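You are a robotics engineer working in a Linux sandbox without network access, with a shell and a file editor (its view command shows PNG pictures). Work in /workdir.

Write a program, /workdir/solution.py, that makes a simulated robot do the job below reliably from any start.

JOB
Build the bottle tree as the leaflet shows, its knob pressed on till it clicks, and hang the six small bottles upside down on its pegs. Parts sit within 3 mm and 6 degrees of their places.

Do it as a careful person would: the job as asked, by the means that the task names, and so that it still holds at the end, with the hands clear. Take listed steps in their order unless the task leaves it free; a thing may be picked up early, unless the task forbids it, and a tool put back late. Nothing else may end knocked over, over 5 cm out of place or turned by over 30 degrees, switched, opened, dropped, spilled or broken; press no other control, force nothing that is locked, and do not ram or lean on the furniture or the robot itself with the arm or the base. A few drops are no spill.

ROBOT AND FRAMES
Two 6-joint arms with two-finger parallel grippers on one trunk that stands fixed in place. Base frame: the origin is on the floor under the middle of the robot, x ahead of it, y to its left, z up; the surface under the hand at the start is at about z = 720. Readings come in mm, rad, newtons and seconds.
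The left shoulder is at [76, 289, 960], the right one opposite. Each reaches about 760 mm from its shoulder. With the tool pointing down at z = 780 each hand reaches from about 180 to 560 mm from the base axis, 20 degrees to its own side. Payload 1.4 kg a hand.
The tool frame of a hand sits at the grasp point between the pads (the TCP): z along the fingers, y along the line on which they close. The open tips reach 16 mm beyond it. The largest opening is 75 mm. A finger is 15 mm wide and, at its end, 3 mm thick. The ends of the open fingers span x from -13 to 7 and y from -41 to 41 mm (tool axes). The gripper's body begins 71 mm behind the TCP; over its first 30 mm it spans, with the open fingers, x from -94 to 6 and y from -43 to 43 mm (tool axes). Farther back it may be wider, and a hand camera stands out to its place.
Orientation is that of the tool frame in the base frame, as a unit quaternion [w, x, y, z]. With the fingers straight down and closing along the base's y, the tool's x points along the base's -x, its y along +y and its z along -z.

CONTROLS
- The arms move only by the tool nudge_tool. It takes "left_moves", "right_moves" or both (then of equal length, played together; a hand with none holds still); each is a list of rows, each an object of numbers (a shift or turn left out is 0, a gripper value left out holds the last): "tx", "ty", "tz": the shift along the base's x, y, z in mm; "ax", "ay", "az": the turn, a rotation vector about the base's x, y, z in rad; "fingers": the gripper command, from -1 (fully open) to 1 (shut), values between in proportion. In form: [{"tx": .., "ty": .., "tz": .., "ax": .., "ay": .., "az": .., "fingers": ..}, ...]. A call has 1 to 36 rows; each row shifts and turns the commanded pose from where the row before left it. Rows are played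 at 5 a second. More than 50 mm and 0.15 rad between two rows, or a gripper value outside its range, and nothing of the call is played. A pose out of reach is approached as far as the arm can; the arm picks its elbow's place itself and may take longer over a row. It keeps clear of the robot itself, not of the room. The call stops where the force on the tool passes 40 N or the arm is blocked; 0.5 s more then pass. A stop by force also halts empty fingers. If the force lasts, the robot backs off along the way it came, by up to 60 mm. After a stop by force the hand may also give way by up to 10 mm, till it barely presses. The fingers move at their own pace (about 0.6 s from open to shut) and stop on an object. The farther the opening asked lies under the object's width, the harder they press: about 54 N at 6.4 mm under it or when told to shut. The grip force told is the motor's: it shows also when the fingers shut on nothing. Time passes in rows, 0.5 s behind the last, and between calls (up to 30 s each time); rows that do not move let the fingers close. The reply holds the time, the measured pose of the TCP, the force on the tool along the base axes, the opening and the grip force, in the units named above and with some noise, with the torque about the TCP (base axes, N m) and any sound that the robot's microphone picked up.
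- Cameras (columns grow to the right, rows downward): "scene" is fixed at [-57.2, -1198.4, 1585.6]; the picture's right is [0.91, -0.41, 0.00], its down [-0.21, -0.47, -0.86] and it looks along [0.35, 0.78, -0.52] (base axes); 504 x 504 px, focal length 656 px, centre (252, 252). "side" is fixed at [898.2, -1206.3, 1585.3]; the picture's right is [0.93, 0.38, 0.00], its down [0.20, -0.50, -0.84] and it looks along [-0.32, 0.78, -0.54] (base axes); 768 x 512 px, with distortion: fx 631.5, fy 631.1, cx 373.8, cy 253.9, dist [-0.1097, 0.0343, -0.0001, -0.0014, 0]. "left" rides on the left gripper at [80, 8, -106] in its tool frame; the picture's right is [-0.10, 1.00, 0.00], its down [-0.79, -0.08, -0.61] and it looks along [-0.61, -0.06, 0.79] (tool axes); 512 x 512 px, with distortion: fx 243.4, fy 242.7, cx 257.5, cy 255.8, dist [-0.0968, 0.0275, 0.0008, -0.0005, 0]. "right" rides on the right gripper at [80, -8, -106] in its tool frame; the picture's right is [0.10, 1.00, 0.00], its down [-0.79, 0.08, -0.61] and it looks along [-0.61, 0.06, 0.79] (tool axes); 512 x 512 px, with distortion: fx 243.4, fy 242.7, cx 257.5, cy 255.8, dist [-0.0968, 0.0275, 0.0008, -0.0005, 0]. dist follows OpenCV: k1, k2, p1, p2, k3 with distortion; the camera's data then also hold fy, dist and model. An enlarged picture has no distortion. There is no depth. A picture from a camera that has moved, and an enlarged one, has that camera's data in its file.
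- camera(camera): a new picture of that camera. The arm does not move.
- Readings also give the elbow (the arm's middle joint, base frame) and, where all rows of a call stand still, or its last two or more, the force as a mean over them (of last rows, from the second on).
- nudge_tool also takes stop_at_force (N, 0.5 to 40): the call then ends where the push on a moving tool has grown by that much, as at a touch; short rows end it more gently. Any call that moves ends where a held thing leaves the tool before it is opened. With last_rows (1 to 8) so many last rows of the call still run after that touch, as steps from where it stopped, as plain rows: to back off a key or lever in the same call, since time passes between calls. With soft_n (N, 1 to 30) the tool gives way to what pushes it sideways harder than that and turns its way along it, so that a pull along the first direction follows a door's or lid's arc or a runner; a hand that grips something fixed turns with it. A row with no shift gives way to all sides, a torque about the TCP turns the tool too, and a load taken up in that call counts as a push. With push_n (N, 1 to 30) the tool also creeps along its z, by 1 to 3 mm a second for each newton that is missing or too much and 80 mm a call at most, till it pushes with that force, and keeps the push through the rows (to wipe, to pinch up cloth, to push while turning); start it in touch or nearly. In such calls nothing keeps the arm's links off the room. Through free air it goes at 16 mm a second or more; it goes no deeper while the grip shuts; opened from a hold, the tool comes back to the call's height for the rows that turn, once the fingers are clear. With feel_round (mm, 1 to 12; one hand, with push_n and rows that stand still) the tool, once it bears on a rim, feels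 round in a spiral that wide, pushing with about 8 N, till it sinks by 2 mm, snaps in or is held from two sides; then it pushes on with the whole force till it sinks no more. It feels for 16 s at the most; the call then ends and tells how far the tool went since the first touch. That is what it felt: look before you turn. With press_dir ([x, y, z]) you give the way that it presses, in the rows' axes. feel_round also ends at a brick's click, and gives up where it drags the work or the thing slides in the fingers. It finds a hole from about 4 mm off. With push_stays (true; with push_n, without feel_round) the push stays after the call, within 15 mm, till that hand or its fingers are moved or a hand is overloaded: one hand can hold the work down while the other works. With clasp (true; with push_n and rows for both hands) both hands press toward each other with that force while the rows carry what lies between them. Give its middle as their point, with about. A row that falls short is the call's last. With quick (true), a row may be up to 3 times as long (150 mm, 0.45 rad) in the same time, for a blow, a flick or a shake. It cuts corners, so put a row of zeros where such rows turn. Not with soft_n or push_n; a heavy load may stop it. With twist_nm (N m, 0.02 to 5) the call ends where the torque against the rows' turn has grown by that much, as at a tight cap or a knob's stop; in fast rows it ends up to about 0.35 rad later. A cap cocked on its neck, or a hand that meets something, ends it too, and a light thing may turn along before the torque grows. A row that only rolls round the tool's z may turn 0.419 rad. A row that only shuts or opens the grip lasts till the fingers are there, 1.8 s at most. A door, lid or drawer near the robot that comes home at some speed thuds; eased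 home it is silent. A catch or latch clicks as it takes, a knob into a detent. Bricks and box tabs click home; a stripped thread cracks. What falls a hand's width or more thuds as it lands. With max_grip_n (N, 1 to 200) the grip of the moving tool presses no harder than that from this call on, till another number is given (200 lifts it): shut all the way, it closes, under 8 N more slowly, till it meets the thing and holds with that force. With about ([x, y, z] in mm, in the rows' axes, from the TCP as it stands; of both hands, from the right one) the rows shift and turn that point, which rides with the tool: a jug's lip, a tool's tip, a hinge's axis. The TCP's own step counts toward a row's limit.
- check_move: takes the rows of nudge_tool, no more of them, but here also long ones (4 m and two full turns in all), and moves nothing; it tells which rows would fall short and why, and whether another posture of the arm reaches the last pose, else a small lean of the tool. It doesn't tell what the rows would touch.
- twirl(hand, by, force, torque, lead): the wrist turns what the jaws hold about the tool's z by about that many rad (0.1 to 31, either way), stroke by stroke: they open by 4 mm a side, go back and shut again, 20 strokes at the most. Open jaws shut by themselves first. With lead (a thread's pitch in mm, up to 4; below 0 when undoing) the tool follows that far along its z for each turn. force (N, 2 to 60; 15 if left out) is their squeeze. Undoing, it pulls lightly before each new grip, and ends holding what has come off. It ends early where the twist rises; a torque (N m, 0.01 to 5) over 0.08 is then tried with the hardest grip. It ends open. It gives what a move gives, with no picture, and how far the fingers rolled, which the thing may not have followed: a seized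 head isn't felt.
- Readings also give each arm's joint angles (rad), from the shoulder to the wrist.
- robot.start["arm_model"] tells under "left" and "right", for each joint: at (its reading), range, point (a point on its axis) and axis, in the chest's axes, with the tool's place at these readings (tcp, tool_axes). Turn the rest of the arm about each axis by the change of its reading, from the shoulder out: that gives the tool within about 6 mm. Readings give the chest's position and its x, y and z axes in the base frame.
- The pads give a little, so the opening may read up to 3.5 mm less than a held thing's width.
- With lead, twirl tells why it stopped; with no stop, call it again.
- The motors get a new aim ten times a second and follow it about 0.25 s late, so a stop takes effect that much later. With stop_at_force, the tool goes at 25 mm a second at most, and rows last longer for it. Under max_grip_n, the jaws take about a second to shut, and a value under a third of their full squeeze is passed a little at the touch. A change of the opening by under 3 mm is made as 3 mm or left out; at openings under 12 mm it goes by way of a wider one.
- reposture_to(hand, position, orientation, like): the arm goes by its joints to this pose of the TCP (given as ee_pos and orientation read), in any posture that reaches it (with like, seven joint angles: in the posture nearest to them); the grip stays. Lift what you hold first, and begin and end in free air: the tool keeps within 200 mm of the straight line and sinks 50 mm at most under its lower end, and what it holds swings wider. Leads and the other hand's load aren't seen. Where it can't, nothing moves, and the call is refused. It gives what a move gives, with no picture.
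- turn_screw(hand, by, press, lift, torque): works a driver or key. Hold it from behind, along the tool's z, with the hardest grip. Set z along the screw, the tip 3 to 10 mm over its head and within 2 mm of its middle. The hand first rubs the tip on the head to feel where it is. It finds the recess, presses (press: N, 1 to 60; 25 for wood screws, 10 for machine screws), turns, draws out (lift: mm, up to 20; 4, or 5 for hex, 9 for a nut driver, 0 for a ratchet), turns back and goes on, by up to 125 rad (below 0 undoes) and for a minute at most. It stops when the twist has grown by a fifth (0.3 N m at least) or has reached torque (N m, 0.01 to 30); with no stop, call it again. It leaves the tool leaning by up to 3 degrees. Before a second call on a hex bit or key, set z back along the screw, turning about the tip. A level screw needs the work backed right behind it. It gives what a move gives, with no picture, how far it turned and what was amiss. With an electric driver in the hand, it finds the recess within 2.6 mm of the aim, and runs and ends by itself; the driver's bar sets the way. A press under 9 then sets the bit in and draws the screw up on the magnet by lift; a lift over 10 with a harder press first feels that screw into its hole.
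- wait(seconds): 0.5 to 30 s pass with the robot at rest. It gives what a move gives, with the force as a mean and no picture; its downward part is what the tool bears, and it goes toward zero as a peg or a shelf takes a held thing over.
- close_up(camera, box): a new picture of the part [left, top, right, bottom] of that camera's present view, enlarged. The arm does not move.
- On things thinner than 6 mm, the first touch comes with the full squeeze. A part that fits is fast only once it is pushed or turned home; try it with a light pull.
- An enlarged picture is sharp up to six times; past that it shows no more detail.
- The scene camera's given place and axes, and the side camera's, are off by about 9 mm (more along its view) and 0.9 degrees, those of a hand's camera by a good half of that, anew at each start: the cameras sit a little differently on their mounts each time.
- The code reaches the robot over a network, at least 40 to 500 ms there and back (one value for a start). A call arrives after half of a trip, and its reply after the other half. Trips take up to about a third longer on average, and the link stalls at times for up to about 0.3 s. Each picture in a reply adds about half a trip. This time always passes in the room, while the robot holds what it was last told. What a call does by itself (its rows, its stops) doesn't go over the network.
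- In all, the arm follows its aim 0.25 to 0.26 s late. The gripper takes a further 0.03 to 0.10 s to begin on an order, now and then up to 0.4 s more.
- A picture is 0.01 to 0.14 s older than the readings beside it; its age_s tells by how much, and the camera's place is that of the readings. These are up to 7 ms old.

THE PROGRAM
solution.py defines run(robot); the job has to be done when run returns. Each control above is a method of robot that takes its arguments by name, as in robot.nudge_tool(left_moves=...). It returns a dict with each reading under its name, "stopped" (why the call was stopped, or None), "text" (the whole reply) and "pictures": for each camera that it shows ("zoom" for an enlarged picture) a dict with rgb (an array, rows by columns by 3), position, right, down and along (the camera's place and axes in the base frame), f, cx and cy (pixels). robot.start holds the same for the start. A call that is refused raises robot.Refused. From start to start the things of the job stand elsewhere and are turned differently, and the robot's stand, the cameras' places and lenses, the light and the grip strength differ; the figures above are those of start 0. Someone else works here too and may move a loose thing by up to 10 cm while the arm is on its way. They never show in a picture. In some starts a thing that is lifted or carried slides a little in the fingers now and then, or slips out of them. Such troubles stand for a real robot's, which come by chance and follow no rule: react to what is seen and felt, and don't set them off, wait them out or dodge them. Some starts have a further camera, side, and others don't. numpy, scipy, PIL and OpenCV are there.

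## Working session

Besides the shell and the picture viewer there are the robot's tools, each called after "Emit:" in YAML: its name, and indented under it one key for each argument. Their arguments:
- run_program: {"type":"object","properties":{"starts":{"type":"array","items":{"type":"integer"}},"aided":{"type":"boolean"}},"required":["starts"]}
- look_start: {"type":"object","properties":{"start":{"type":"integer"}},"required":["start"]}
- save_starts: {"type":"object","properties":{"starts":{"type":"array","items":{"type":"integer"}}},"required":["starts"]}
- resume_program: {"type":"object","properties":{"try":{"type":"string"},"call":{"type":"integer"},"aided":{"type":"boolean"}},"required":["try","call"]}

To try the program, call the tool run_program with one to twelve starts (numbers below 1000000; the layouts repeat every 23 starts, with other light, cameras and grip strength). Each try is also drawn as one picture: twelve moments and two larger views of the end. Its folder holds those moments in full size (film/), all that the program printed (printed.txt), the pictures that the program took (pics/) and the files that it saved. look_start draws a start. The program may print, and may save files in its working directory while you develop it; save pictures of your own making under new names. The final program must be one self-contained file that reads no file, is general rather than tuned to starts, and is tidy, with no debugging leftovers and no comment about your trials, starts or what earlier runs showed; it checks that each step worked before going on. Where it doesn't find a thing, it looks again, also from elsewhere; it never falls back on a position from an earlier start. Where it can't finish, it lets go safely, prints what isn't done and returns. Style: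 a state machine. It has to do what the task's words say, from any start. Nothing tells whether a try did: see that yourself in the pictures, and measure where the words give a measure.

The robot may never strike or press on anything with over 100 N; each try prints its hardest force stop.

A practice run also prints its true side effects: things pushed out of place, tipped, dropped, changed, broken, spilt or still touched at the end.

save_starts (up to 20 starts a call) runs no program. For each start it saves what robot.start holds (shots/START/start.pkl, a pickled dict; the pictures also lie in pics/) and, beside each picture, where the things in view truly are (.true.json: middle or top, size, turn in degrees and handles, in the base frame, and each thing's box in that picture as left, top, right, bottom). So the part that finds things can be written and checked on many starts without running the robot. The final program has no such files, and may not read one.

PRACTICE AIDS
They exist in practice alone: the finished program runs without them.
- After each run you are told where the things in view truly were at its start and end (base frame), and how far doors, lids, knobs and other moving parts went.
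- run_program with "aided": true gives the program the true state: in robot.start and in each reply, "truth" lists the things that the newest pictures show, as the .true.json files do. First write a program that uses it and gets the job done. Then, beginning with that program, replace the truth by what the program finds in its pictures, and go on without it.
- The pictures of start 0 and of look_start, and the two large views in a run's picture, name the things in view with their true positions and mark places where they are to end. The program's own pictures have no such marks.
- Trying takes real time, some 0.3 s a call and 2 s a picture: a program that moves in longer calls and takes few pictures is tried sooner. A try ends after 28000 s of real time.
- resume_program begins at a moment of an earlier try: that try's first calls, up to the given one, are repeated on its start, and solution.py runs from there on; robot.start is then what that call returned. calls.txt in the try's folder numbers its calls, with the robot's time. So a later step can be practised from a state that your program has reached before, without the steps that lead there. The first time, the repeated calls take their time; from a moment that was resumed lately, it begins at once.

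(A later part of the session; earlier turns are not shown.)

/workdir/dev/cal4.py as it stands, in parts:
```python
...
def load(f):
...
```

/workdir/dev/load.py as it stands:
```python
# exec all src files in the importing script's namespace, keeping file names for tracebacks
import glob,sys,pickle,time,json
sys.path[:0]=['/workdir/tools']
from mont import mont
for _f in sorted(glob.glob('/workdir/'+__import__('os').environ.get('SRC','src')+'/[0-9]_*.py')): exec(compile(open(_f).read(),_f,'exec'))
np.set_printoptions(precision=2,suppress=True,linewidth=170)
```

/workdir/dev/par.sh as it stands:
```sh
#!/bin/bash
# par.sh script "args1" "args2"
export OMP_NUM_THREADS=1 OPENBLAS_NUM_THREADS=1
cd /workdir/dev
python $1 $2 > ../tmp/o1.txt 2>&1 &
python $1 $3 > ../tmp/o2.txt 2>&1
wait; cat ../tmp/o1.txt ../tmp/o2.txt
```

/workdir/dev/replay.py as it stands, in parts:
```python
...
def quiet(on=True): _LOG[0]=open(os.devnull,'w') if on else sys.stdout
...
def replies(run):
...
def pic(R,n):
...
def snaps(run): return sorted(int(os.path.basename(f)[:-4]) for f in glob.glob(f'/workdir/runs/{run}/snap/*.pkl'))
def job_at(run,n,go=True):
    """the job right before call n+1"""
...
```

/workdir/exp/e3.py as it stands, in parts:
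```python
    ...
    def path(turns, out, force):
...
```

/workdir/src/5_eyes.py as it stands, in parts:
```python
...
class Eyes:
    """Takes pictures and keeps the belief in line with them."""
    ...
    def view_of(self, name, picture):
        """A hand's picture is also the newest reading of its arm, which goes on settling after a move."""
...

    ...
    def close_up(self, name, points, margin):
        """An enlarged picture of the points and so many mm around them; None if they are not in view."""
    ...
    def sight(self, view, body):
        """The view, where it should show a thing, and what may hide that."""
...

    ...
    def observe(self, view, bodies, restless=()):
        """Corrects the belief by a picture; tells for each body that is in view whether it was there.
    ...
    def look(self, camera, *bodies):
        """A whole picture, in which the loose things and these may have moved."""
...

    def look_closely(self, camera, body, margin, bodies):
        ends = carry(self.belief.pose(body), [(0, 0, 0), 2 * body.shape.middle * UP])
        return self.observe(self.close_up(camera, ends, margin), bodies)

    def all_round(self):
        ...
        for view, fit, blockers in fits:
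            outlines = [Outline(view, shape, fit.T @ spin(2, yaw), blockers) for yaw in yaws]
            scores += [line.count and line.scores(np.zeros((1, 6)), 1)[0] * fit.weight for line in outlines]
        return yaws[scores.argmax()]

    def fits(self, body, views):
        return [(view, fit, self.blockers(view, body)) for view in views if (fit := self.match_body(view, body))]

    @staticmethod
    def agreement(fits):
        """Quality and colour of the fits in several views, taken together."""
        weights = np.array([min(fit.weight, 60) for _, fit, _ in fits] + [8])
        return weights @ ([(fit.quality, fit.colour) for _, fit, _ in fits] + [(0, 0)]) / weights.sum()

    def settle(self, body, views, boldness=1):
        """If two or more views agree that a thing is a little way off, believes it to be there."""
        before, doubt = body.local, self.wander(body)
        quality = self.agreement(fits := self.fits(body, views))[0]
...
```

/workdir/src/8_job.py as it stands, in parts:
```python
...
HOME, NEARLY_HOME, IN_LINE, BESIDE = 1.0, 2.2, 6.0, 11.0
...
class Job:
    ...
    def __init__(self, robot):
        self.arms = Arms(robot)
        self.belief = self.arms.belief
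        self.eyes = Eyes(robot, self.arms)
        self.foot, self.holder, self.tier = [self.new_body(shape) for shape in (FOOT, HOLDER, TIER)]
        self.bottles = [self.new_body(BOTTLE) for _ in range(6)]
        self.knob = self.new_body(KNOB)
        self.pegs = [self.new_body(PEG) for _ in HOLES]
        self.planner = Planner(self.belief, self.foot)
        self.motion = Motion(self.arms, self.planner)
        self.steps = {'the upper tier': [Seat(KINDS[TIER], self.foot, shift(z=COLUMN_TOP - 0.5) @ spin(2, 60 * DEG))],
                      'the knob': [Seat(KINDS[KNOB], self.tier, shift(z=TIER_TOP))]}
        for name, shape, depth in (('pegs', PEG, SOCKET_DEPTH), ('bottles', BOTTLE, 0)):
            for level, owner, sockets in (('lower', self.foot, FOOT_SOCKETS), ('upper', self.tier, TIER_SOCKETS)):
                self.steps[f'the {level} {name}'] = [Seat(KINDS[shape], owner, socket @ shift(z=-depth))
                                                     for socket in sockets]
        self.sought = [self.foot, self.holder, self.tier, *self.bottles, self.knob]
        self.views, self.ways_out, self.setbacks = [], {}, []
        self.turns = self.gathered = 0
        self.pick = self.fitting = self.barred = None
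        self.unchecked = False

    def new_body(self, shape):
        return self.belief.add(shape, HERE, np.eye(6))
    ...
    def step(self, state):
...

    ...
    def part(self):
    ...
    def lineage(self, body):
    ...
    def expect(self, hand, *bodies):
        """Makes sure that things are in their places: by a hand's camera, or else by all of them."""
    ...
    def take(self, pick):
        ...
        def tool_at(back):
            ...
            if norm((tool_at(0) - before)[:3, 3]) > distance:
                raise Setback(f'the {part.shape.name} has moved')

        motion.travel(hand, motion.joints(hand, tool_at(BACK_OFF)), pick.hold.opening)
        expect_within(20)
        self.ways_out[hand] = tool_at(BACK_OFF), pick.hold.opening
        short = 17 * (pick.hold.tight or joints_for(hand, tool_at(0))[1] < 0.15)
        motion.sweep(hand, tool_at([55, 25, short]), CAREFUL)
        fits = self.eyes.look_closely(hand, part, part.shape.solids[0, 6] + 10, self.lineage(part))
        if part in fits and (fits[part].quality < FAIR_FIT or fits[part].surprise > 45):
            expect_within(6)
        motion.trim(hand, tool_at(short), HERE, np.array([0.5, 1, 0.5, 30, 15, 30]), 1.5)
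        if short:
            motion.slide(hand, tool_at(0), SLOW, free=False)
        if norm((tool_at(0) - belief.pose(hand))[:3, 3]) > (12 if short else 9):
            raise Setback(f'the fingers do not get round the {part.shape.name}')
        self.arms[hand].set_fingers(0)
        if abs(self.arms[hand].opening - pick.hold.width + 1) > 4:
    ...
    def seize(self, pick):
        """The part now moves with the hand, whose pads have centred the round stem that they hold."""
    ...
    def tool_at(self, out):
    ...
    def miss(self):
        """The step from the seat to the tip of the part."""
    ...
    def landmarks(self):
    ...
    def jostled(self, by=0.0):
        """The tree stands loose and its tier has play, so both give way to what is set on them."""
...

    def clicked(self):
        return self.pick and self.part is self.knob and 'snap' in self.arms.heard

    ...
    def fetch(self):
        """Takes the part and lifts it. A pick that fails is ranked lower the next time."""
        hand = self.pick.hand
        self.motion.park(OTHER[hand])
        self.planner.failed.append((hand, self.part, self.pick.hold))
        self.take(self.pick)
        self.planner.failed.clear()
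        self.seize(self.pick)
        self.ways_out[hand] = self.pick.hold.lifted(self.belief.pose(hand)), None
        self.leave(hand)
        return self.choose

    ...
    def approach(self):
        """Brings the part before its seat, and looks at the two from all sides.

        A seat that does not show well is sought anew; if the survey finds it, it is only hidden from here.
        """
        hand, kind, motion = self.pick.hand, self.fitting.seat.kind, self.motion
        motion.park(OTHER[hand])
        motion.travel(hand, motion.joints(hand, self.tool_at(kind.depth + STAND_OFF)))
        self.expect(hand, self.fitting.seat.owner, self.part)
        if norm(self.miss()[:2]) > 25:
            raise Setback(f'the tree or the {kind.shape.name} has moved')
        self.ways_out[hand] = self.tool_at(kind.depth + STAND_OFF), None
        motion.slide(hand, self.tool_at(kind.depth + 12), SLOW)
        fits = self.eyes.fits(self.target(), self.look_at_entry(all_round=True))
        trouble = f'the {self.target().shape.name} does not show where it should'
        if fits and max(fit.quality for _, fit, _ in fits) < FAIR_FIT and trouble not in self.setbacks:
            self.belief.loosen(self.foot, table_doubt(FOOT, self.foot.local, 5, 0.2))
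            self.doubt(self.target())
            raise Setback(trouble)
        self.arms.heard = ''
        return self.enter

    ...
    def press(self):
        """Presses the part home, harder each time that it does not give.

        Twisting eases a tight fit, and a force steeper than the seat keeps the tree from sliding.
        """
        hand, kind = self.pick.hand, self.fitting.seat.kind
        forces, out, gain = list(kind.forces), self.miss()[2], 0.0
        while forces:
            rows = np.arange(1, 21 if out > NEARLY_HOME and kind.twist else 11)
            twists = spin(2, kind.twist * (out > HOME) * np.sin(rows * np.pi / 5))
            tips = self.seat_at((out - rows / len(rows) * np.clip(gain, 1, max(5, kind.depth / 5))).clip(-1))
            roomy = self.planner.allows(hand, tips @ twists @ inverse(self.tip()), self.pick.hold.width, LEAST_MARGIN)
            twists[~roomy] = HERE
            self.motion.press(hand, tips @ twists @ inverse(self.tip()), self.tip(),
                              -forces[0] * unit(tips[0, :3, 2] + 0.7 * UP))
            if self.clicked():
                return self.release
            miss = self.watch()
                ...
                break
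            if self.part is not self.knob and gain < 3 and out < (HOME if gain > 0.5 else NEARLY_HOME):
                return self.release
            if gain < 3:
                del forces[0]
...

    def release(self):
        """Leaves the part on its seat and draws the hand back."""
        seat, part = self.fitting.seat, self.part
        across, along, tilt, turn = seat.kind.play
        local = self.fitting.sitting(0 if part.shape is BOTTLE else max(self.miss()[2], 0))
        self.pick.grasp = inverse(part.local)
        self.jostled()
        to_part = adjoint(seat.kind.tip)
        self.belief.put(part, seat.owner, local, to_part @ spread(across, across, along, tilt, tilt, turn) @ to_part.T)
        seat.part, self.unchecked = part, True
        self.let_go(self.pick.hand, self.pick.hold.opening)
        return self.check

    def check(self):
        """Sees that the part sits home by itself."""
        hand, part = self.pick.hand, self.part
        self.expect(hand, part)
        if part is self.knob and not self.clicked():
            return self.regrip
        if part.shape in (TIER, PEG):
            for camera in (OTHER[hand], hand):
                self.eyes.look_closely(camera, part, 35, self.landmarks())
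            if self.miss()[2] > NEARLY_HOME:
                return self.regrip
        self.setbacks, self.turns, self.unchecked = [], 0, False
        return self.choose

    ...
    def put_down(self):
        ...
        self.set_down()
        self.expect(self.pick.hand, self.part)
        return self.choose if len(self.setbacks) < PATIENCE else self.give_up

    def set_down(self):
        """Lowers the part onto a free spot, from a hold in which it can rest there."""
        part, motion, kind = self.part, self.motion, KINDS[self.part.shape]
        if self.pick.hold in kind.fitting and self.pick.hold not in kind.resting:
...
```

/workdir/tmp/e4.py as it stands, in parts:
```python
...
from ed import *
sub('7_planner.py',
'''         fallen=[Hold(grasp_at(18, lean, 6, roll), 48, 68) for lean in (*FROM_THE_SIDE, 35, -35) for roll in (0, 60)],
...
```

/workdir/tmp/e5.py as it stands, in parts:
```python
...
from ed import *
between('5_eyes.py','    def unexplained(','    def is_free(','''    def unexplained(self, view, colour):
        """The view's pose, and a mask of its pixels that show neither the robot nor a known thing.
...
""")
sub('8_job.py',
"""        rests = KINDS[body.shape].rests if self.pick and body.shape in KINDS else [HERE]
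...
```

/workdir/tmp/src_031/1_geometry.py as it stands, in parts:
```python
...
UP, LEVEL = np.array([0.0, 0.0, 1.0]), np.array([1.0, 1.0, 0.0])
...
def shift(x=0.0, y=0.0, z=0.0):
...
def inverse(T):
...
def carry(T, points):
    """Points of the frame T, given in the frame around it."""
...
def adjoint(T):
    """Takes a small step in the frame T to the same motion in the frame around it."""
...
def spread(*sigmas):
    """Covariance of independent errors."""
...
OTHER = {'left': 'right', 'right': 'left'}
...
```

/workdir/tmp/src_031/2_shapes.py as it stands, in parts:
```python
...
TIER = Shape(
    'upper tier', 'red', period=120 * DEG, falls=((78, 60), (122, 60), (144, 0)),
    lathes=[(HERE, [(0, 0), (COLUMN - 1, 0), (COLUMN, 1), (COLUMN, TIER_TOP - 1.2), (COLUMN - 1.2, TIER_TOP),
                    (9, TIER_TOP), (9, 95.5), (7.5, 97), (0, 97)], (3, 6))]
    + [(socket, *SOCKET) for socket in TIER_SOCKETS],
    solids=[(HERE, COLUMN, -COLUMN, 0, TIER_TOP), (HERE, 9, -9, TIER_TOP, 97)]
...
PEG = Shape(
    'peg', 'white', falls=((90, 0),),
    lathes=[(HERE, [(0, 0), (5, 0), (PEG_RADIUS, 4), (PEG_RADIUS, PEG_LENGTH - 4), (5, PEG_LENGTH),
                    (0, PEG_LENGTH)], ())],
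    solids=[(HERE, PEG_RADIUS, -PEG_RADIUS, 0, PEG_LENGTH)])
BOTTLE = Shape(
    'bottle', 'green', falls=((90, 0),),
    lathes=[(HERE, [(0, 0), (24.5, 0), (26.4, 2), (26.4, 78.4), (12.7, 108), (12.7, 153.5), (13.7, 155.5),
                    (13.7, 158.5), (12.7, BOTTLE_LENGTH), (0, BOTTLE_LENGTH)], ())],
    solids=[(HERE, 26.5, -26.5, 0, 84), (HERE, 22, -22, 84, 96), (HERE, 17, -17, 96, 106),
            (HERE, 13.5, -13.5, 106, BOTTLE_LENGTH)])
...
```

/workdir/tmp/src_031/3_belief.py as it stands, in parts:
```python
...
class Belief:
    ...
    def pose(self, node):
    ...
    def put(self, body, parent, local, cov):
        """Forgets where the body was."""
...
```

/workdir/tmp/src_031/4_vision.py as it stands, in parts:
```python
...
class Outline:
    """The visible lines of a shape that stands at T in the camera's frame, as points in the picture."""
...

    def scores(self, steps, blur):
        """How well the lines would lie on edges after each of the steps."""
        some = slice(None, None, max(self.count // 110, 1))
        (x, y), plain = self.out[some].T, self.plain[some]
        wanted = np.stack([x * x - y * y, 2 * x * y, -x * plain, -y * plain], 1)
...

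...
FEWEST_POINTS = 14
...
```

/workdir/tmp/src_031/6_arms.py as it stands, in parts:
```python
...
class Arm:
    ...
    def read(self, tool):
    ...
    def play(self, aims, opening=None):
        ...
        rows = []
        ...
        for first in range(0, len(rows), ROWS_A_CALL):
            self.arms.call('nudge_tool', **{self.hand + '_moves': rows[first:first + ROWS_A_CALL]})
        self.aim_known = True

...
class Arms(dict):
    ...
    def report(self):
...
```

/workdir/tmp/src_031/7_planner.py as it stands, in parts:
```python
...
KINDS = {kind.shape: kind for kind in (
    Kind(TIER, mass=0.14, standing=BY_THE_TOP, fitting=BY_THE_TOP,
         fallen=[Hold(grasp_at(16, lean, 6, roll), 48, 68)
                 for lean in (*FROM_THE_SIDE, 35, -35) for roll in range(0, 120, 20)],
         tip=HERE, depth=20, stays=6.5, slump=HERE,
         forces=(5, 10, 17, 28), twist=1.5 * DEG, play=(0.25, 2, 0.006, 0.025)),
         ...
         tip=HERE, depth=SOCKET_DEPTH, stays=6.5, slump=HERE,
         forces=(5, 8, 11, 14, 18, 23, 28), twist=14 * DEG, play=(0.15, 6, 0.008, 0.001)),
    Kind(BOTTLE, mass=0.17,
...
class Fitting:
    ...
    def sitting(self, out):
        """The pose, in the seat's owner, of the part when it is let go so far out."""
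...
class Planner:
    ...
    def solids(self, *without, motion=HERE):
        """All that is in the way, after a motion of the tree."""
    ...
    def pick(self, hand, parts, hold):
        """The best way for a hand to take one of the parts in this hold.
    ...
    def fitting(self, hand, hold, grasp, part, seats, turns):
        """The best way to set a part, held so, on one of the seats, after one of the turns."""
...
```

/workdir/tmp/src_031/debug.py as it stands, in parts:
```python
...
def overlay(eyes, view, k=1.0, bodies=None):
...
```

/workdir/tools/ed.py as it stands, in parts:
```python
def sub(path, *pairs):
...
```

View /workdir/tmp/v1.png

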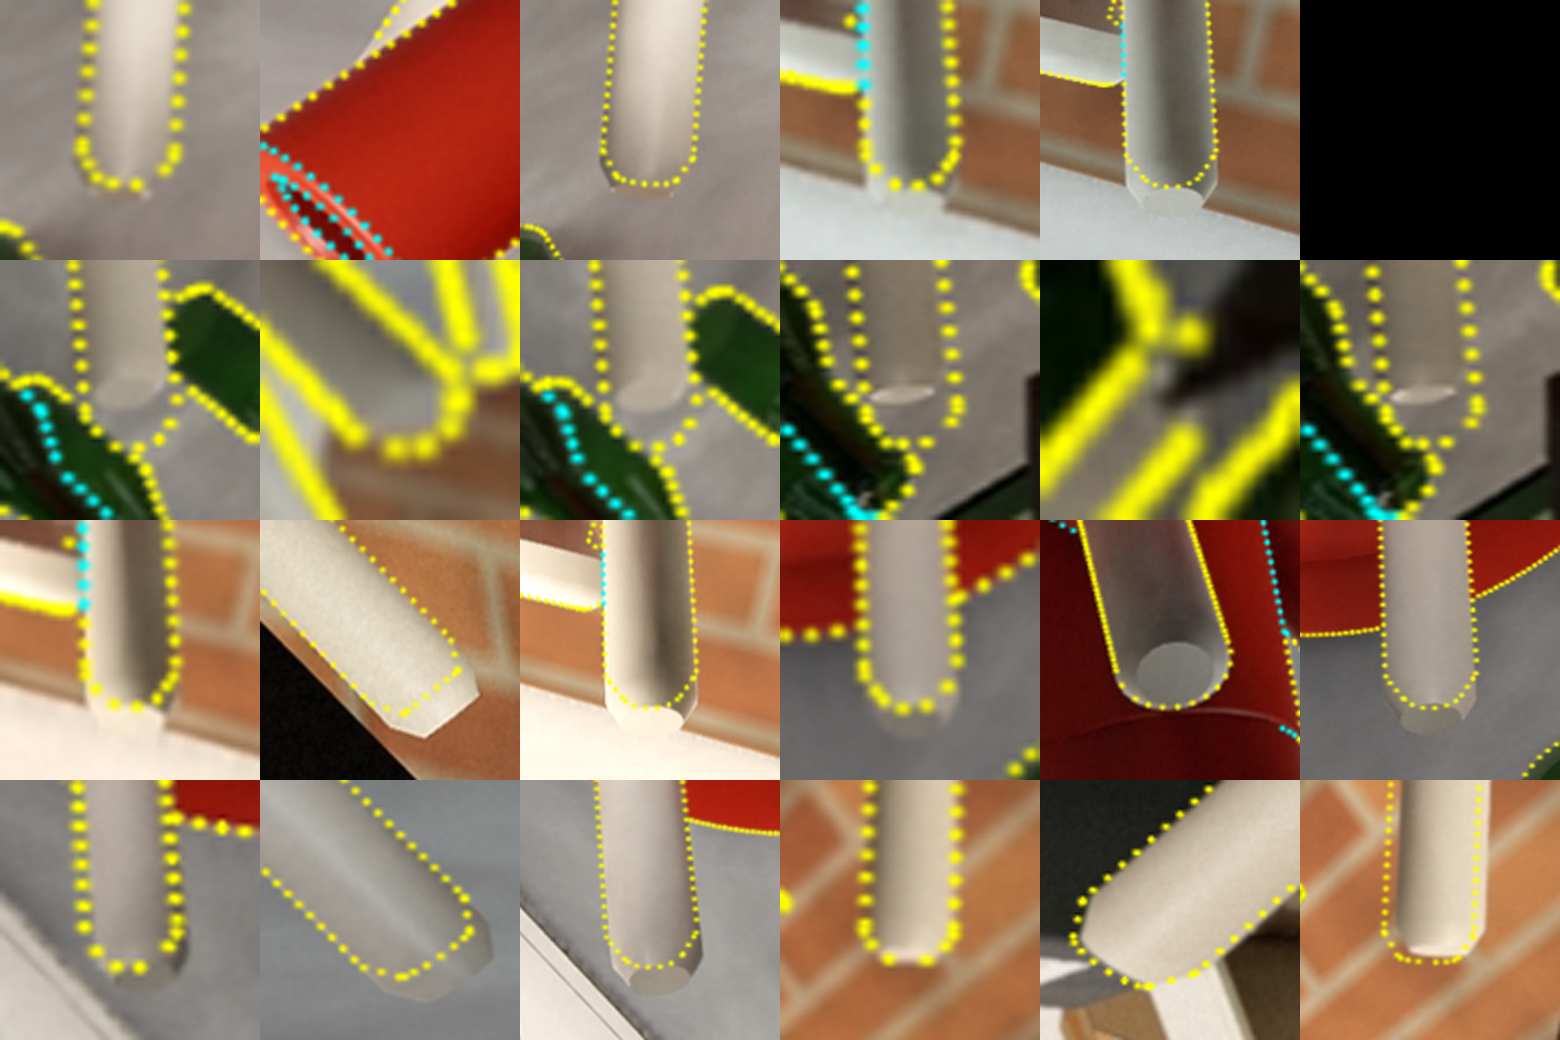

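```bash
cd /workdir && sed -n 1,94p src/4_vision.py; grep -n "^PEG" -A3 src/2_shapes.py; grep -n "def put" -A14 src/3_belief.py
```

```text
# --------------------------------------------------------------------------------------- vision

def picture_pose(picture):
    axes = np.column_stack([picture['right'], picture['down'], picture['along']])
    return pose(Rotation.from_matrix(axes).as_matrix(), picture['position'])


def sample(image, pixels):
    pixels = pixels.astype(np.float32)
    return cv2.remap(image, pixels[..., 0], pixels[..., 1], cv2.INTER_LINEAR,
                     borderMode=cv2.BORDER_REPLICATE)


class View:
    """One picture, with its colours taken relative to the grey of the table."""

    def __init__(self, camera, picture, postures, grey=None):
        self.camera, self.postures = camera, postures
        self.focal = np.array([picture['f'], picture.get('fy', picture['f'])], float)
        self.centre = np.array([picture['cx'], picture['cy']], float) - 0.5
        self.lens = np.zeros(5) if picture.get('dist') is None else np.array(picture['dist'], float)
        self.rgb = np.asarray(picture['rgb'])[..., :3]
        self.size = np.array(self.rgb.shape[1::-1])
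        self.grey = self.table_grey(picture_pose(picture)) if grey is None else grey

    def table_grey(self, T):
        """The usual colour of what is pale and bright where the table is."""
        table = np.mgrid[320:700:8, -450:450:8, TABLE:TABLE + 1].reshape(3, -1).T
        table = carry(inverse(T), table)
        colours = sample(self.rgb, self.pixels(table[self.shows(table)])[None])[0].astype(float).clip(1)
        paleness = colours.min(1) / colours.max(1)
        colours = colours[paleness >= min(0.7, np.percentile(paleness, 70))]
        return np.median(colours[colours.sum(1) > 0.6 * np.percentile(colours.sum(1), 80)], 0)

    def pixels(self, points):
        """Where points of the camera's frame show through its lens."""
        depth = np.maximum(points[..., 2], 1e-3)
        x, y = points[..., 0] / depth, points[..., 1] / depth
        k1, k2, p1, p2, k3 = self.lens
        r = x * x + y * y
        scale = 1 + r * (k1 + r * (k2 + r * k3)) + 2 * p1 * y + 2 * p2 * x
        return np.stack([x * scale + p2 * r, y * scale + p1 * r], -1) * self.focal + self.centre

    def rays(self, pixels):
        flat = cv2.undistortPoints(((pixels - self.centre) / self.focal)[:, None], np.eye(3), self.lens)
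        return np.c_[flat[:, 0], np.ones(len(flat))]

    def shows(self, points):
        pixels = self.pixels(points)
        return ((points[..., 2] > 20) & (norm(points[..., :2]) < 1.9 * points[..., 2])
                & ((pixels > 3) & (pixels < self.size - 4)).all(-1))

    @lru_cache(8)
    def layers(self, colour):
        """The smoothed picture, with a fourth layer that tells how much a pixel has that colour."""
        image = cv2.GaussianBlur(self.rgb / self.grey.astype(np.float32), (0, 0), 0.7)
        red, green, blue = cv2.split(image)
        total = red + green + blue + 0.2
        redness = (red - np.maximum(green, blue)) / total
        if colour == 'red':
            share = ramp(redness, 0.12, 0.32)
        elif colour == 'green':
            share = ramp((green - np.maximum(red, blue)) / total, 0.01, 0.09)
        elif colour == 'brown':
            share = ramp((red - blue) / total, 0.04, 0.12) * ramp(redness, 0.28, 0.18)
        elif colour == 'white':
            share = ramp(np.minimum(green, blue), 0.7, 1.4)
        else:
            share = ramp(total, 2.6, 1.2)
        return np.dstack([image, share]).astype(np.float32)

    @lru_cache(8)
    def directions(self, colour, blur):
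        """At a coarse scale: the way edges run, and the way the colour grows."""
        image = cv2.GaussianBlur(self.layers(colour), (0, 0), blur)
        dx, dy = [cv2.Sobel(image, cv2.CV_32F, *order, scale=blur / 8) for order in ((1, 0), (0, 1))]
        xx, yy, xy = [np.einsum('ijk,ijk->ij', a[..., :3], b[..., :3]) for a, b in ((dx, dx), (dy, dy), (dx, dy))]
        weight = 1 / (xx + yy + 0.03 ** 2)
        return np.dstack([(xx - yy) * weight, 2 * xy * weight, 2.5 * dx[..., 3], 2.5 * dy[..., 3]])


def hidden(points, blockers):
    """Which points, given in the camera's frame, lie behind one of the (shape, pose) pairs."""
    result = np.zeros(len(points), bool)
    for shape, T in blockers:
        back = inverse(T)
        result |= shape.hides(back[:3, 3], carry(back, points))
    return result


def coloured(blockers, colour):
    return [(shape, T) for shape, T in blockers if shape.colour == colour]


167:PEG_RADIUS, PEG_LENGTH, SOCKET_DEPTH = 7.5, 115.0, 28.0
168-BOTTLE_LENGTH = 160.0
169-FOOT_SOCKETS, TIER_SOCKETS = sockets_at(73.3), sockets_at(66.0)
170-SOCKET = [(0, -58), (10, -58), (13.3, -31), (13.3, -0.8), (12.5, 0), (8.6, 0), (7.6, -1),
--
195:PEG = Shape(
196-    'peg', 'white', falls=((90, 0),),
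197-    lathes=[(HERE, [(0, 0), (5, 0), (PEG_RADIUS, 4), (PEG_RADIUS, PEG_LENGTH - 4), (5, PEG_LENGTH),
198-                    (0, PEG_LENGTH)], ())],
152:    def put(self, body, parent, local, cov):
153-        """Forgets where the body was."""
154-        body.parent, body.local, body.known, body.misses = parent, local, True, 0
155-        self.cov[body.slot] = 0
156-        self.cov[:, body.slot] = 0
157-        self.loosen(body, cov)
158-
159-    def rides_on(self, body, node):
160-        return body is node or body.parent == node or (isinstance(body.parent, Body)
161-                                                       and self.rides_on(body.parent, node))
162-
163-    def riders(self, node):
164-        return [body for body in self.things() if self.rides_on(body, node)]
165-
166-    def held(self, hand):
```

```bash
cd /workdir/dev && export OMP_NUM_THREADS=1 OPENBLAS_NUM_THREADS=1 && cat > v6.py <<'E'
"""score curves of the peg's depth at each check"""
from replay import *
quiet()
OUTS=np.arange(-8,16.01,0.25);res=[]
for run in sys.argv[2:]:
    for k in snaps(run):
        J,r=job_at(run,k,go=False);r.until=10**6
        if J.debug_state!='check' or J.part.shape.name!='peg': continue
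        views=[];old=Eyes.view_of
        def f(s,*a): views.append(old(s,*a));return views[-1]
        Eyes.view_of=f
        try: J.step(J.check)
        except Done: pass
        Eyes.view_of=old
        was=J.miss()[2]
        J,r=job_at(run,k,go=False);B,E,peg=J.belief,J.eyes,J.part
        at_release=J.miss()[2]
        B.put(peg,peg.parent,J.fitting.sitting(0),spread(0.15,0.15,0.3,0.008,0.008,0.001))
        for v in views: E.observe(v,[b for b in J.landmarks() if b is not peg])
        curves=[]
        for v in views:
            c={}
            for start in (0,-5):
                peg.local=J.fitting.sitting(start)
                for _,fit,blockers in E.fits(peg,[v]):
                    o=Outline(v,peg.shape,fit.T,blockers)
                    if o.count<FEWEST_POINTS: continue
                    for blur in (1,2,4): c[start,blur]=o.scores(np.outer(OUTS-start,[0,0,1,0,0,0]),blur)
                    c['scale']=o.scale.mean();c['q',start]=fit.quality;c['w']=fit.weight
            if c: curves.append((v.camera,v.camera==J.pick.hand,bool(v.focal[0]>1.2*E.wide[v.camera].focal[0]),c))
        res.append((run,k,at_release,was,curves))
pickle.dump(res,open(f'/workdir/tmp/gauge{sys.argv[1]}.pkl','wb'))
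E
cd ..; A=$(cd runs; ls -d 028_* 026_* 031_start31* | tr '\n' ' '); B=$(cd runs; ls -d 030_* 027_* 031_start32* | tr '\n' ' '); time dev/par.sh v6.py "A $A" "B $B" | tail -5
cat > dev/v7.py <<'E'
import pickle,numpy as np
R=pickle.load(open('/workdir/tmp/gaugeA.pkl','rb'))+pickle.load(open('/workdir/tmp/gaugeB.pkl','rb'))
OUTS=np.arange(-8,16.01,0.25);print(len(R))
def est(curves,start,blur,use,prior):
    s=sum((c[start,blur(c['scale'])]*min(c['w'],60)/60 for cam,own,zoom,c in curves if (start,1) in c and use(own,zoom)),np.zeros(len(OUTS)))
    d=OUTS-start
    s=np.where((d>=-1.5)&(d<=12),s-prior*np.abs(d),-9)
    return OUTS[s.argmax()]
for un,use in (('zooms',lambda o,z:z),('all',lambda o,z:True),('own',lambda o,z:z and o),('other',lambda o,z:z and not o)):
  for bn,blur in (('1',lambda s:1),('2',lambda s:2),('4',lambda s:4)):
    for prior in (0.002,0.006):
        a=np.array([[est(r[4],st,blur,use,prior) for st in (0,-5)] for r in R])
        print(un,bn,prior,'home: >2.2:',(a[:,0]>2.2).sum(),np.percentile(a[:,0],[1,50,99]),'| proud5 missed:',(a[:,1]+5<2.2).sum(),np.percentile(a[:,1]+5,[5,50,99]))
E
python dev/v7.py
```

```text
diverged at 116 camera close_up
diverged at 170 close_up camera
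diverged at 283 close_up camera
243
zooms 1 0.002 home: >2.2: 0 [-0.645  0.25   0.5  ] | proud5 missed: 40 [0.   5.   6.79]
zooms 1 0.006 home: >2.2: 0 [-0.645  0.     0.5  ] | proud5 missed: 42 [0.   5.   6.79]
zooms 2 0.002 home: >2.2: 1 [-0.5   0.25  1.  ] | proud5 missed: 40 [0.  5.  6.5]
zooms 2 0.006 home: >2.2: 0 [-0.5   0.25  0.75] | proud5 missed: 45 [0.  5.  6.5]
zooms 4 0.002 home: >2.2: 5 [-1.145  0.25   2.75 ] | proud5 missed: 39 [-0.225  5.     8.33 ]
zooms 4 0.006 home: >2.2: 5 [-1.145  0.25   2.54 ] | proud5 missed: 47 [0.   5.   7.29]
all 1 0.002 home: >2.2: 2 [-1.25  0.    0.5 ] | proud5 missed: 26 [0.25 5.   7.  ]
all 1 0.006 home: >2.2: 1 [-1.04  0.    0.5 ] | proud5 missed: 32 [0.025 5.    7.   ]
all 2 0.002 home: >2.2: 3 [-0.895  0.25   2.16 ] | proud5 missed: 29 [0.25 5.   7.54]
all 2 0.006 home: >2.2: 3 [-0.75  0.25  2.16] | proud5 missed: 35 [0.   5.   7.54]
all 4 0.002 home: >2.2: 8 [-1.5   0.5   7.87] | proud5 missed: 28 [0.5  5.25 9.29]
all 4 0.006 home: >2.2: 8 [-1.5    0.25   3.185] | proud5 missed: 33 [0.    5.    8.185]
own 1 0.002 home: >2.2: 0 [-0.75   0.     0.645] | proud5 missed: 13 [2.05 5.25 6.5 ]
own 1 0.006 home: >2.2: 0 [-0.645  0.     0.645] | proud5 missed: 19 [0.275 5.    6.25 ]
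own 2 0.002 home: >2.2: 0 [-0.79  0.25  1.  ] | proud5 missed: 17 [0.575 5.25  6.5  ]
own 2 0.006 home: >2.2: 0 [-0.79  0.25  0.75] | proud5 missed: 24 [0.025 5.25  6.395]
own 4 0.002 home: >2.2: 6 [-1.5   0.25  2.75] | proud5 missed: 26 [0.   5.25 8.37]
own 4 0.006 home: >2.2: 4 [-1.5   0.25  2.25] | proud5 missed: 32 [0.  5.  7.5]
other 1 0.002 home: >2.2: 4 [-0.645  0.     3.04 ] | proud5 missed: 138 [0.   0.5  7.29]
other 1 0.006 home: >2.2: 3 [-0.5    0.     2.145] | proud5 missed: 143 [0.    0.25  6.895]
other 2 0.002 home: >2.2: 9 [-1.29   0.     6.395] | proud5 missed: 137 [0.   0.75 7.5 ]
other 2 0.006 home: >2.2: 3 [-0.645  0.     2.145] | proud5 missed: 143 [0.    0.25  6.645]
other 4 0.002 home: >2.2: 23 [-1.5   0.25  8.25] | proud5 missed: 131 [-0.45   1.25   8.895]
other 4 0.006 home: >2.2: 12 [-1.395  0.     5.29 ] | proud5 missed: 139 [0.   0.75 6.75]
real	3m50.110s
user	6m15.130s
sys	0m5.948s
```

```bash
cd /workdir && export OMP_NUM_THREADS=1 OPENBLAS_NUM_THREADS=1 && python - <<'E'
import sys; sys.path.insert(0,'tools')
from ed import *
sub('4_vision.py','''    def scores(self, steps, blur):
        """How well the lines would lie on edges after each of the steps."""
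        some = slice(None, None, max(self.count // 110, 1))
''','''    def scores(self, steps, blur, some=None):
        """How well the lines, or some of their points, would lie on edges after each of the steps."""
        some = slice(None, None, max(self.count // 110, 1)) if some is None else some
''')
s=open('dev/v6.py').read()
s=s.replace("if o.count<FEWEST_POINTS: continue","end=np.abs(o.outward_rates[:,2])>0.25*o.scale\n                    if end.sum()<3: continue\n                    c['n',start]=end.sum()").replace("[0,0,1,0,0,0]),blur)","[0,0,1,0,0,0]),blur,end)")
open('dev/v6.py','w').write(s)
s=open('dev/v7.py').read()
s=s.replace("min(c['w'],60)/60","min(c['n',start],12)/12").replace("(0.002,0.006)","(0.005,0.02)").replace(",('4',lambda s:4)","")
open('dev/v7.py','w').write(s)
E
A=$(cd runs; ls -d 028_* 026_* 031_start31* | tr '\n' ' '); B=$(cd runs; ls -d 030_* 027_* 031_start32* | tr '\n' ' '); dev/par.sh v6.py "A $A" "B $B" | tail -5; python dev/v7.py
```

```text
diverged at 116 camera close_up
diverged at 170 close_up camera
diverged at 283 close_up camera
243
zooms 1 0.005 home: >2.2: 1 [-0.395  0.     0.5  ] | proud5 missed: 30 [0.25  5.    6.395]
zooms 1 0.02 home: >2.2: 0 [-0.395  0.     0.5  ] | proud5 missed: 32 [0.25 5.   6.25]
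zooms 2 0.005 home: >2.2: 1 [-0.395  0.25   1.   ] | proud5 missed: 30 [0.25  5.    6.685]
zooms 2 0.02 home: >2.2: 1 [-0.395  0.     1.   ] | proud5 missed: 32 [0.025 5.    6.685]
all 1 0.005 home: >2.2: 1 [-0.645  0.     0.5  ] | proud5 missed: 23 [0.25 5.   7.  ]
all 1 0.02 home: >2.2: 1 [-0.645  0.     0.5  ] | proud5 missed: 26 [0.25  5.    6.685]
all 2 0.005 home: >2.2: 2 [-0.645  0.25   1.145] | proud5 missed: 21 [0.275 5.    6.79 ]
all 2 0.02 home: >2.2: 1 [-0.645  0.25   1.145] | proud5 missed: 25 [0.25 5.   6.79]
own 1 0.005 home: >2.2: 2 [-0.5    0.25   0.895] | proud5 missed: 9 [3.25 5.25 6.25]
own 1 0.02 home: >2.2: 0 [-0.5  0.   0.5] | proud5 missed: 11 [2.775 5.25  6.25 ]
own 2 0.005 home: >2.2: 1 [-0.645  0.25   1.25 ] | proud5 missed: 12 [2.25  5.25  6.895]
own 2 0.02 home: >2.2: 1 [-0.645  0.25   1.25 ] | proud5 missed: 12 [2.25  5.25  6.895]
other 1 0.005 home: >2.2: 2 [-0.25  0.    1.58] | proud5 missed: 140 [0.    0.25  7.145]
other 1 0.02 home: >2.2: 1 [-0.25  0.    0.5 ] | proud5 missed: 143 [0.   0.25 7.  ]
other 2 0.005 home: >2.2: 3 [-0.395  0.     2.765] | proud5 missed: 139 [0.   0.25 7.  ]
other 2 0.02 home: >2.2: 1 [-0.645  0.     1.29 ] | proud5 missed: 141 [0.   0.25 7.  ]
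```

```bash
cd /workdir && export OMP_NUM_THREADS=1 OPENBLAS_NUM_THREADS=1 && python - <<'E'
s=open('dev/v6.py').read()
a=s.index("                    o=Outline(");b=s.index("            if c:")
s=s[:a]+'''                    for name,T in (('fit',fit.T),('bel',E.sight(v,peg)[1])):
                        o=Outline(v,peg.shape,T,blockers)
                        if not o.count: continue
                        for th in (0.25,0.45):
                            end=np.abs(o.outward_rates[:,2])>th*o.scale
                            if end.sum()<3: continue
                            c[start,name,th]=(end.sum(),float(np.abs(o.outward_rates[:,2]/o.scale).max()),o.scale.mean(),fit.quality,{blur:o.scores(np.outer(OUTS-start,[0,0,1,0,0,0]),blur,end) for blur in (1,2)})
'''+s[b:]
open('dev/v6.py','w').write(s)
E
cat > dev/v7.py <<'E'
import pickle,numpy as np,itertools
R=pickle.load(open('/workdir/tmp/gaugeA.pkl','rb'))+pickle.load(open('/workdir/tmp/gaugeB.pkl','rb'))
OUTS=np.arange(-8,16.01,0.25);print(len(R))
def est(curves,start,name,th,blur,zooms,power,prior):
    s=np.zeros(len(OUTS))
    for cam,own,zoom,c in curves:
        if (start,name,th) in c and (zoom or not zooms):
            n,side,scale,q,cv=c[start,name,th];s+=cv[blur]*min(n,12)/12*min(side,1)**power
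    d=OUTS-start
    return OUTS[np.where((d>=-1.5)&(d<=12),s-prior*np.abs(d),-9).argmax()]
rows=[]
for p in itertools.product(('fit','bel'),(0.25,0.45),(1,2),(True,False),(0,2,4),(0.01,)):
    a=np.array([[est(r[4],st,*p) for st in (0,-5)] for r in R])
    rows.append(((a[:,0]>2.2).sum(),(a[:,1]+5<2.2).sum(),p,np.percentile(a[:,0],[1,99]).round(1)))
for r in sorted(rows,key=lambda r:2*r[0]+r[1])[:16]: print(*r)
E
A=$(cd runs; ls -d 028_* 026_* 031_start31* | tr '\n' ' '); B=$(cd runs; ls -d 030_* 027_* 031_start32* | tr '\n' ' '); dev/par.sh v6.py "A $A" "B $B" | tail -1; python dev/v7.py
```

```text
diverged at 283 close_up camera
243
1 15 ('fit', 0.45, 1, False, 2, 0.01) [-0.5  0.5]
1 15 ('fit', 0.45, 1, False, 4, 0.01) [-0.5  0.5]
1 16 ('fit', 0.45, 2, False, 4, 0.01) [-0.6  1.1]
1 17 ('fit', 0.25, 1, False, 4, 0.01) [-0.5  0.5]
1 18 ('fit', 0.25, 1, False, 2, 0.01) [-0.6  0.5]
1 19 ('fit', 0.25, 2, False, 4, 0.01) [-0.6  1.1]
1 19 ('fit', 0.45, 1, True, 4, 0.01) [-0.4  0.5]
1 19 ('fit', 0.45, 2, False, 2, 0.01) [-0.6  1.1]
1 20 ('fit', 0.25, 2, False, 2, 0.01) [-0.6  1.1]
1 20 ('fit', 0.45, 2, True, 4, 0.01) [-0.5  1. ]
1 21 ('fit', 0.25, 1, True, 4, 0.01) [-0.4  0.5]
1 21 ('fit', 0.25, 2, False, 0, 0.01) [-0.6  1.1]
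1 21 ('fit', 0.45, 2, False, 0, 0.01) [-0.6  1.1]
1 22 ('fit', 0.45, 1, True, 2, 0.01) [-0.4  0.5]
1 22 ('fit', 0.45, 1, False, 0, 0.01) [-0.6  0.5]
1 24 ('fit', 0.25, 1, False, 0, 0.01) [-0.6  0.5]
```

```bash
cd /workdir && export OMP_NUM_THREADS=1 OPENBLAS_NUM_THREADS=1 && grep -n "look_closely" src/*.py && python - <<'E'
import sys; sys.path.insert(0,'tools')
from ed import *
sub('5_eyes.py','''    def look_closely(self, camera, body, margin, bodies):
        ends = carry(self.belief.pose(body), [(0, 0, 0), 2 * body.shape.middle * UP])
        return self.observe(self.close_up(camera, ends, margin), bodies)
''','''    def close_up_of(self, camera, body, margin):
        return self.close_up(camera, carry(self.belief.pose(body), [(0, 0, 0), 2 * body.shape.middle * UP]), margin)
''','''    @staticmethod
    def agreement(fits):''','''    def gauge(self, body, views, shifts):
        """The shift along its axis at which a thing's end fits the views best; those from the side count most."""
        scores = -0.01 * np.abs(shifts)
        for view, fit, blockers in self.fits(body, views):
            outline = Outline(view, body.shape, fit.T, blockers)
            rates = np.abs(outline.outward_rates[:, 2] / outline.scale).clip(max=1)
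            if (end := rates > 0.45).sum() > 2:
                weight = min(end.sum() / 12, 1) * rates.max() ** 3
                scores += weight * outline.scores(np.outer(shifts, np.eye(6)[2]), 1, end)
        self.arms.report()
        return shifts[scores.argmax()]

    @staticmethod
    def agreement(fits):''')
sub('7_planner.py','play=(0.15, 6, 0.008, 0.001)','play=(0.15, 0.7, 0.008, 0.001)')
sub('8_job.py','''        fits = self.eyes.look_closely(hand, part, part.shape.solids[0, 6] + 10, self.lineage(part))
''','''        fits = self.eyes.observe(self.eyes.close_up_of(hand, part, part.shape.solids[0, 6] + 10), self.lineage(part))
''','''    def clicked(self):''','''    def sit(self, out):
        """Believes the part to sit on the tree by itself, so far out of its seat."""
        seat = self.fitting.seat
        across, along, tilt, turn = seat.kind.play
        to_part = adjoint(seat.kind.tip)
        self.belief.put(self.part, seat.owner, self.fitting.sitting(out),
                        to_part @ spread(across, across, along, tilt, tilt, turn) @ to_part.T)

    def stands_out(self):
        """Measures, in close-ups from all sides, how far the part is from home."""
        eyes, part, kind = self.eyes, self.part, self.fitting.seat.kind
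        views = [view for camera in eyes.cameras if (view := eyes.close_up_of(camera, part, 35))]
        for view in views:
            eyes.observe(view, [body for body in self.landmarks() if body is not part])
        out = self.miss()[2]
        self.sit(out + eyes.gauge(part, views, np.arange(-1.5, kind.depth, 0.25) - out))
        for view in views:
            eyes.observe(view, [part])
        return self.miss()[2]

    def clicked(self):''','''        seat, part = self.fitting.seat, self.part
        across, along, tilt, turn = seat.kind.play
        local = self.fitting.sitting(0 if part.shape is BOTTLE else max(self.miss()[2], 0))
        self.pick.grasp = inverse(part.local)
        self.jostled()
        to_part = adjoint(seat.kind.tip)
        self.belief.put(part, seat.owner, local, to_part @ spread(across, across, along, tilt, tilt, turn) @ to_part.T)
        seat.part, self.unchecked = part, True
''','''        out = 0 if self.part.shape is BOTTLE else max(self.miss()[2], 0)
        self.pick.grasp = inverse(self.part.local)
        self.jostled()
        self.sit(out)
        self.fitting.seat.part, self.unchecked = self.part, True
''','''        hand, part = self.pick.hand, self.part
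        self.expect(hand, part)
        if part is self.knob and not self.clicked():
            return self.regrip
        if part.shape in (TIER, PEG):
            for camera in (OTHER[hand], hand):
                self.eyes.look_closely(camera, part, 35, self.landmarks())
            if self.miss()[2] > NEARLY_HOME:
                return self.regrip
''','''        self.expect(self.pick.hand, self.part)
        if self.part is self.knob and not self.clicked():
            return self.regrip
        if self.part.shape in (TIER, PEG) and self.stands_out() > NEARLY_HOME:
            return self.regrip
''')
E
cat > dev/v8.py <<'E'
"""new check on recorded close-ups; second number: seat moved 5 mm deeper (a peg 5 mm proud)"""
from replay import *
quiet()
res=[]
for run in sys.argv[1:]:
    R=replies(run)
    for k in snaps(run):
        row=[]
        for deeper in (0,4,9):
            J,r=job_at(run,k,go=False);r.until=10**6
            if J.debug_state!='check' or J.part.shape.name not in('peg','upper tier'): break
            out=J.miss()[2]
            J.fitting.seat.kind.play=KINDS[PEG].play if J.part.shape.name=='peg' else J.fitting.seat.kind.play
            J.fitting.seat.frame=J.fitting.seat.frame@shift(z=-deeper);J.fitting.frame=J.fitting.frame@shift(z=-deeper)
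            J.sit(min(out,1));J.eyes.look(J.pick.hand,J.part)
            zooms={};n=k+1
            while R[n]['call'][0]!='nudge_tool':
                if R[n]['call'][0]=='close_up': zooms[R[n]['call'][1]['camera']]=n
                n+=1
            J.eyes.close_up=lambda cam,*a: J.eyes.view_of(cam,pic(R,zooms[cam])) if cam in zooms else None
            row.append(J.stands_out())
        if row: res.append((J.part.shape.name,run,k,row))
for name in ('peg','upper tier'):
    a=np.array([r[3] for r in res if r[0]==name]);print(name,len(a),np.percentile(a[:,0],[0,5,50,95,100]).round(1),'flagged',(a>2.2).sum(0))
print([(r[1],r[2],round(r[3][0],1)) for r in res if abs(r[3][0])>1.5])
E
A=$(cd runs; ls -d 031_* | tr '\n' ' '); B=$(cd runs; ls -d 030_* | tr '\n' ' '); dev/par.sh v8.py "$A" "$B" | tail
```

```text
src/5_eyes.py:152:    def look_closely(self, camera, body, margin, bodies):
src/8_job.py:109:        fits = self.eyes.look_closely(hand, part, part.shape.solids[0, 6] + 10, self.lineage(part))
src/8_job.py:512:                self.eyes.look_closely(camera, part, 35, self.landmarks())
peg 49 [-0.5 -0.2  0.2  1.7 17.3] flagged [ 2 47 49]
upper tier 8 [-0.4 -0.3 -0.2  0.4  0.5] flagged [0 8 8]
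[('031_start315', 194, np.float64(17.3)), ('031_start315', 340, np.float64(1.5)), ('031_start316', 123, np.float64(7.8)), ('031_start322', 271, np.float64(1.9))]
peg 50 [-1.2 -0.2  0.2  0.8  1.8] flagged [ 0 47 49]
upper tier 8 [-0.4 -0.3 -0.2  0.   0.1] flagged [0 8 8]
[('030_start311', 324, np.float64(1.8)), ('030_start313', 266, np.float64(1.8))]
```

```bash
cd /workdir && export OMP_NUM_THREADS=1 OPENBLAS_NUM_THREADS=1 && cat > dev/v9.py <<'E'
from replay import *
quiet()
tiles=[]
for arg in sys.argv[1:]:
    run,k=arg.split('@');k=int(k);R=replies(run)
    J,r=job_at(run,k,go=False);r.until=10**6
    J.fitting.seat.kind.play=KINDS[PEG].play
    J.sit(min(J.miss()[2],1));J.eyes.look(J.pick.hand,J.part);print(arg,'after look',J.miss()[2].round(1))
    zooms={};n=k+1
    while R[n]['call'][0]!='nudge_tool':
        if R[n]['call'][0]=='close_up': zooms[R[n]['call'][1]['camera']]=n
        n+=1
    J.eyes.close_up=lambda cam,*a: J.eyes.view_of(cam,pic(R,zooms[cam])) if cam in zooms else None
    old=Outline.scores;g=Eyes.gauge
    def gauge(s,b,views,shifts):
        def sc(o,steps,blur,some=None):
            v=old(o,steps,blur,some)
            if some is not None: print('  ',o.view.camera,'n',some.sum(),'side',np.abs(o.outward_rates[:,2]/o.scale).max().round(2),'best',shifts[v.argmax()].round(1),v.max().round(2),'near0',v[np.abs(shifts)<1.5].max().round(2))
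            return v
        Outline.scores=sc
        for v in views: tiles.append(cv2.resize(overlay(s,v),(520,520)))
        x=g(s,b,views,shifts);Outline.scores=old;return x
    Eyes.gauge=gauge;print(J.stands_out());Eyes.gauge=g
cv2.imwrite('/workdir/tmp/v1.png',np.hstack(tiles[:4]))
E
cd dev; python v9.py 031_start315@194 031_start316@123 030_start313@266 031_start322@271
```

```text
031_start315@194 after look 0.0
   right n 13 side 1.0 best 17.5 0.37 near0 0.1
17.295238706952446
031_start316@123 after look -0.4
   right n 13 side 0.99 best 8.2 0.63 near0 0.3
7.78751743034222
030_start313@266 after look 0.6
   right n 13 side 1.05 best -0.1 1.38 near0 1.38
   left n 12 side 0.9 best 0.2 0.86 near0 0.86
1.7555274292766114
031_start322@271 after look 1.2
   right n 13 side 0.99 best 0.3 1.45 near0 1.45
   left n 14 side 1.63 best 0.1 1.2 near0 1.2
1.9020420613894657
```

View /workdir/tmp/v1.png

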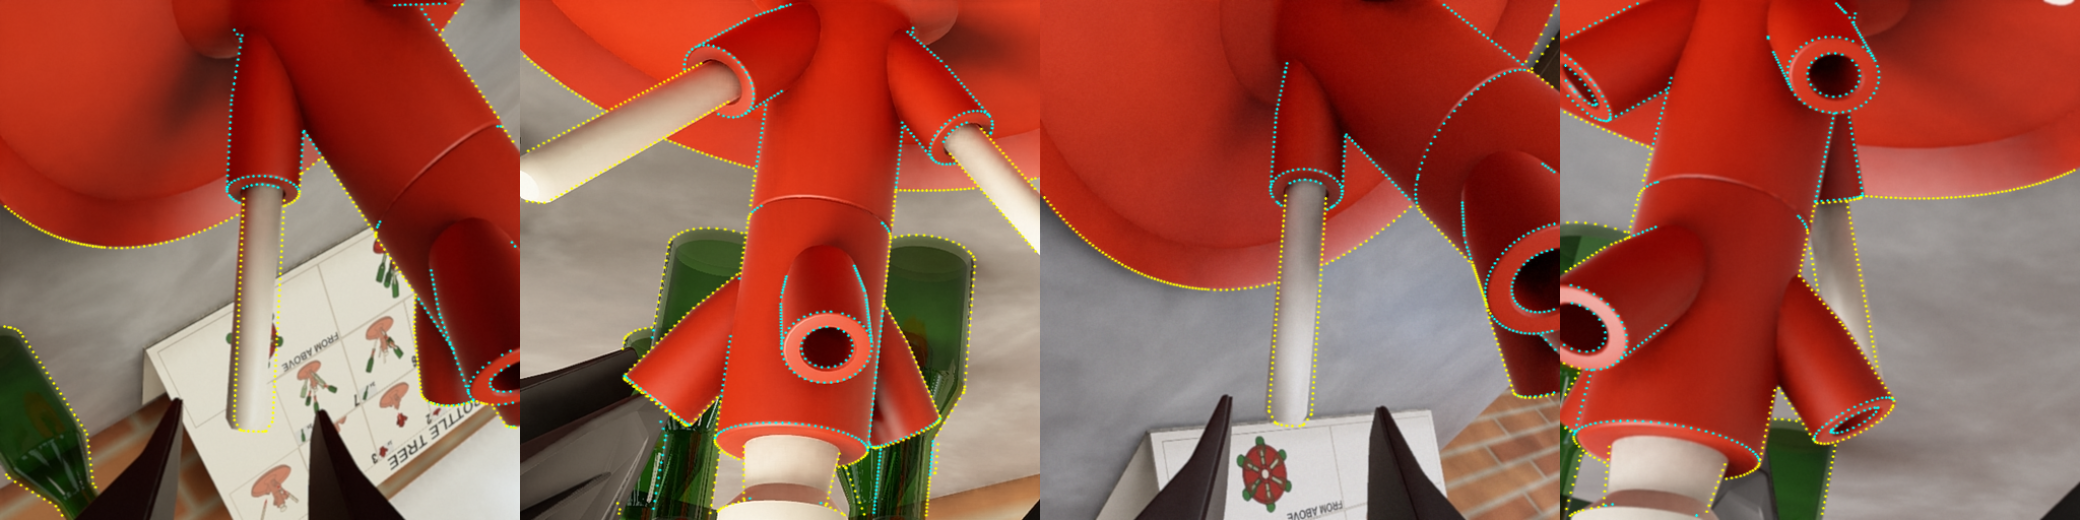

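```bash
cd /workdir && export OMP_NUM_THREADS=1 OPENBLAS_NUM_THREADS=1 && python - <<'E'
import sys; sys.path.insert(0,'tools')
from ed import *
sub('5_eyes.py','scores = -0.01 * np.abs(shifts)','scores = -0.16 * np.sqrt(np.abs(shifts))')
sub('8_job.py','''        self.unchecked = False

    def new_body''','''        self.unchecked = self.went_home = False

    def new_body''',
'''        self.arms.heard = ''
        return self.enter''','''        self.arms.heard, self.went_home, self.regrips = '', False, 0
        return self.enter''',
'''        self.turns = self.gathered = 0
''','''        self.turns = self.gathered = self.regrips = 0
''',
'''out < (HOME if gain > 0.5 else NEARLY_HOME):
                return self.release''','''out < (HOME if gain > 0.5 else NEARLY_HOME):
                self.went_home = True
                return self.release''',
'''        """Sees that the part sits home by itself."""
''','''        """Sees that the part sits home by itself.

        A white end before a white ground can deceive, so one that went home and has had two more presses is home.
        """
''','''        if self.part.shape in (TIER, PEG) and self.stands_out() > NEARLY_HOME:
''','''        proven = self.went_home and self.regrips > 1
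        if self.part.shape in (TIER, PEG) and not proven and self.stands_out() > NEARLY_HOME:
''','''        self.seize(self.pick)
        self.ways_out[self.pick.hand] = self.tool_at(''','''        self.seize(self.pick)
        self.regrips += 1
        self.ways_out[self.pick.hand] = self.tool_at(''')
E
A=$(cd runs; ls -d 031_* 026_* 027_start23* | tr '\n' ' '); B=$(cd runs; ls -d 030_* 028_* 027_start24* | tr '\n' ' '); timeout 570 dev/par.sh v8.py "$A" "$B" | tail
```

```text
peg 121 [-0.7 -0.3  0.2  0.8  1.9] flagged [  0 112 115]
upper tier 20 [-0.5 -0.4 -0.1  0.2  0.5] flagged [ 0 20 20]
[('031_start315', 340, np.float64(1.5)), ('031_start322', 271, np.float64(1.9))]
peg 122 [-1.6 -0.3  0.2  0.8  1.8] flagged [  0 111 119]
upper tier 20 [-0.4 -0.4 -0.2  0.3  0.7] flagged [ 0 20 20]
[('028_start249', 124, np.float64(-1.6)), ('030_start311', 324, np.float64(1.8)), ('030_start313', 266, np.float64(1.8))]
```

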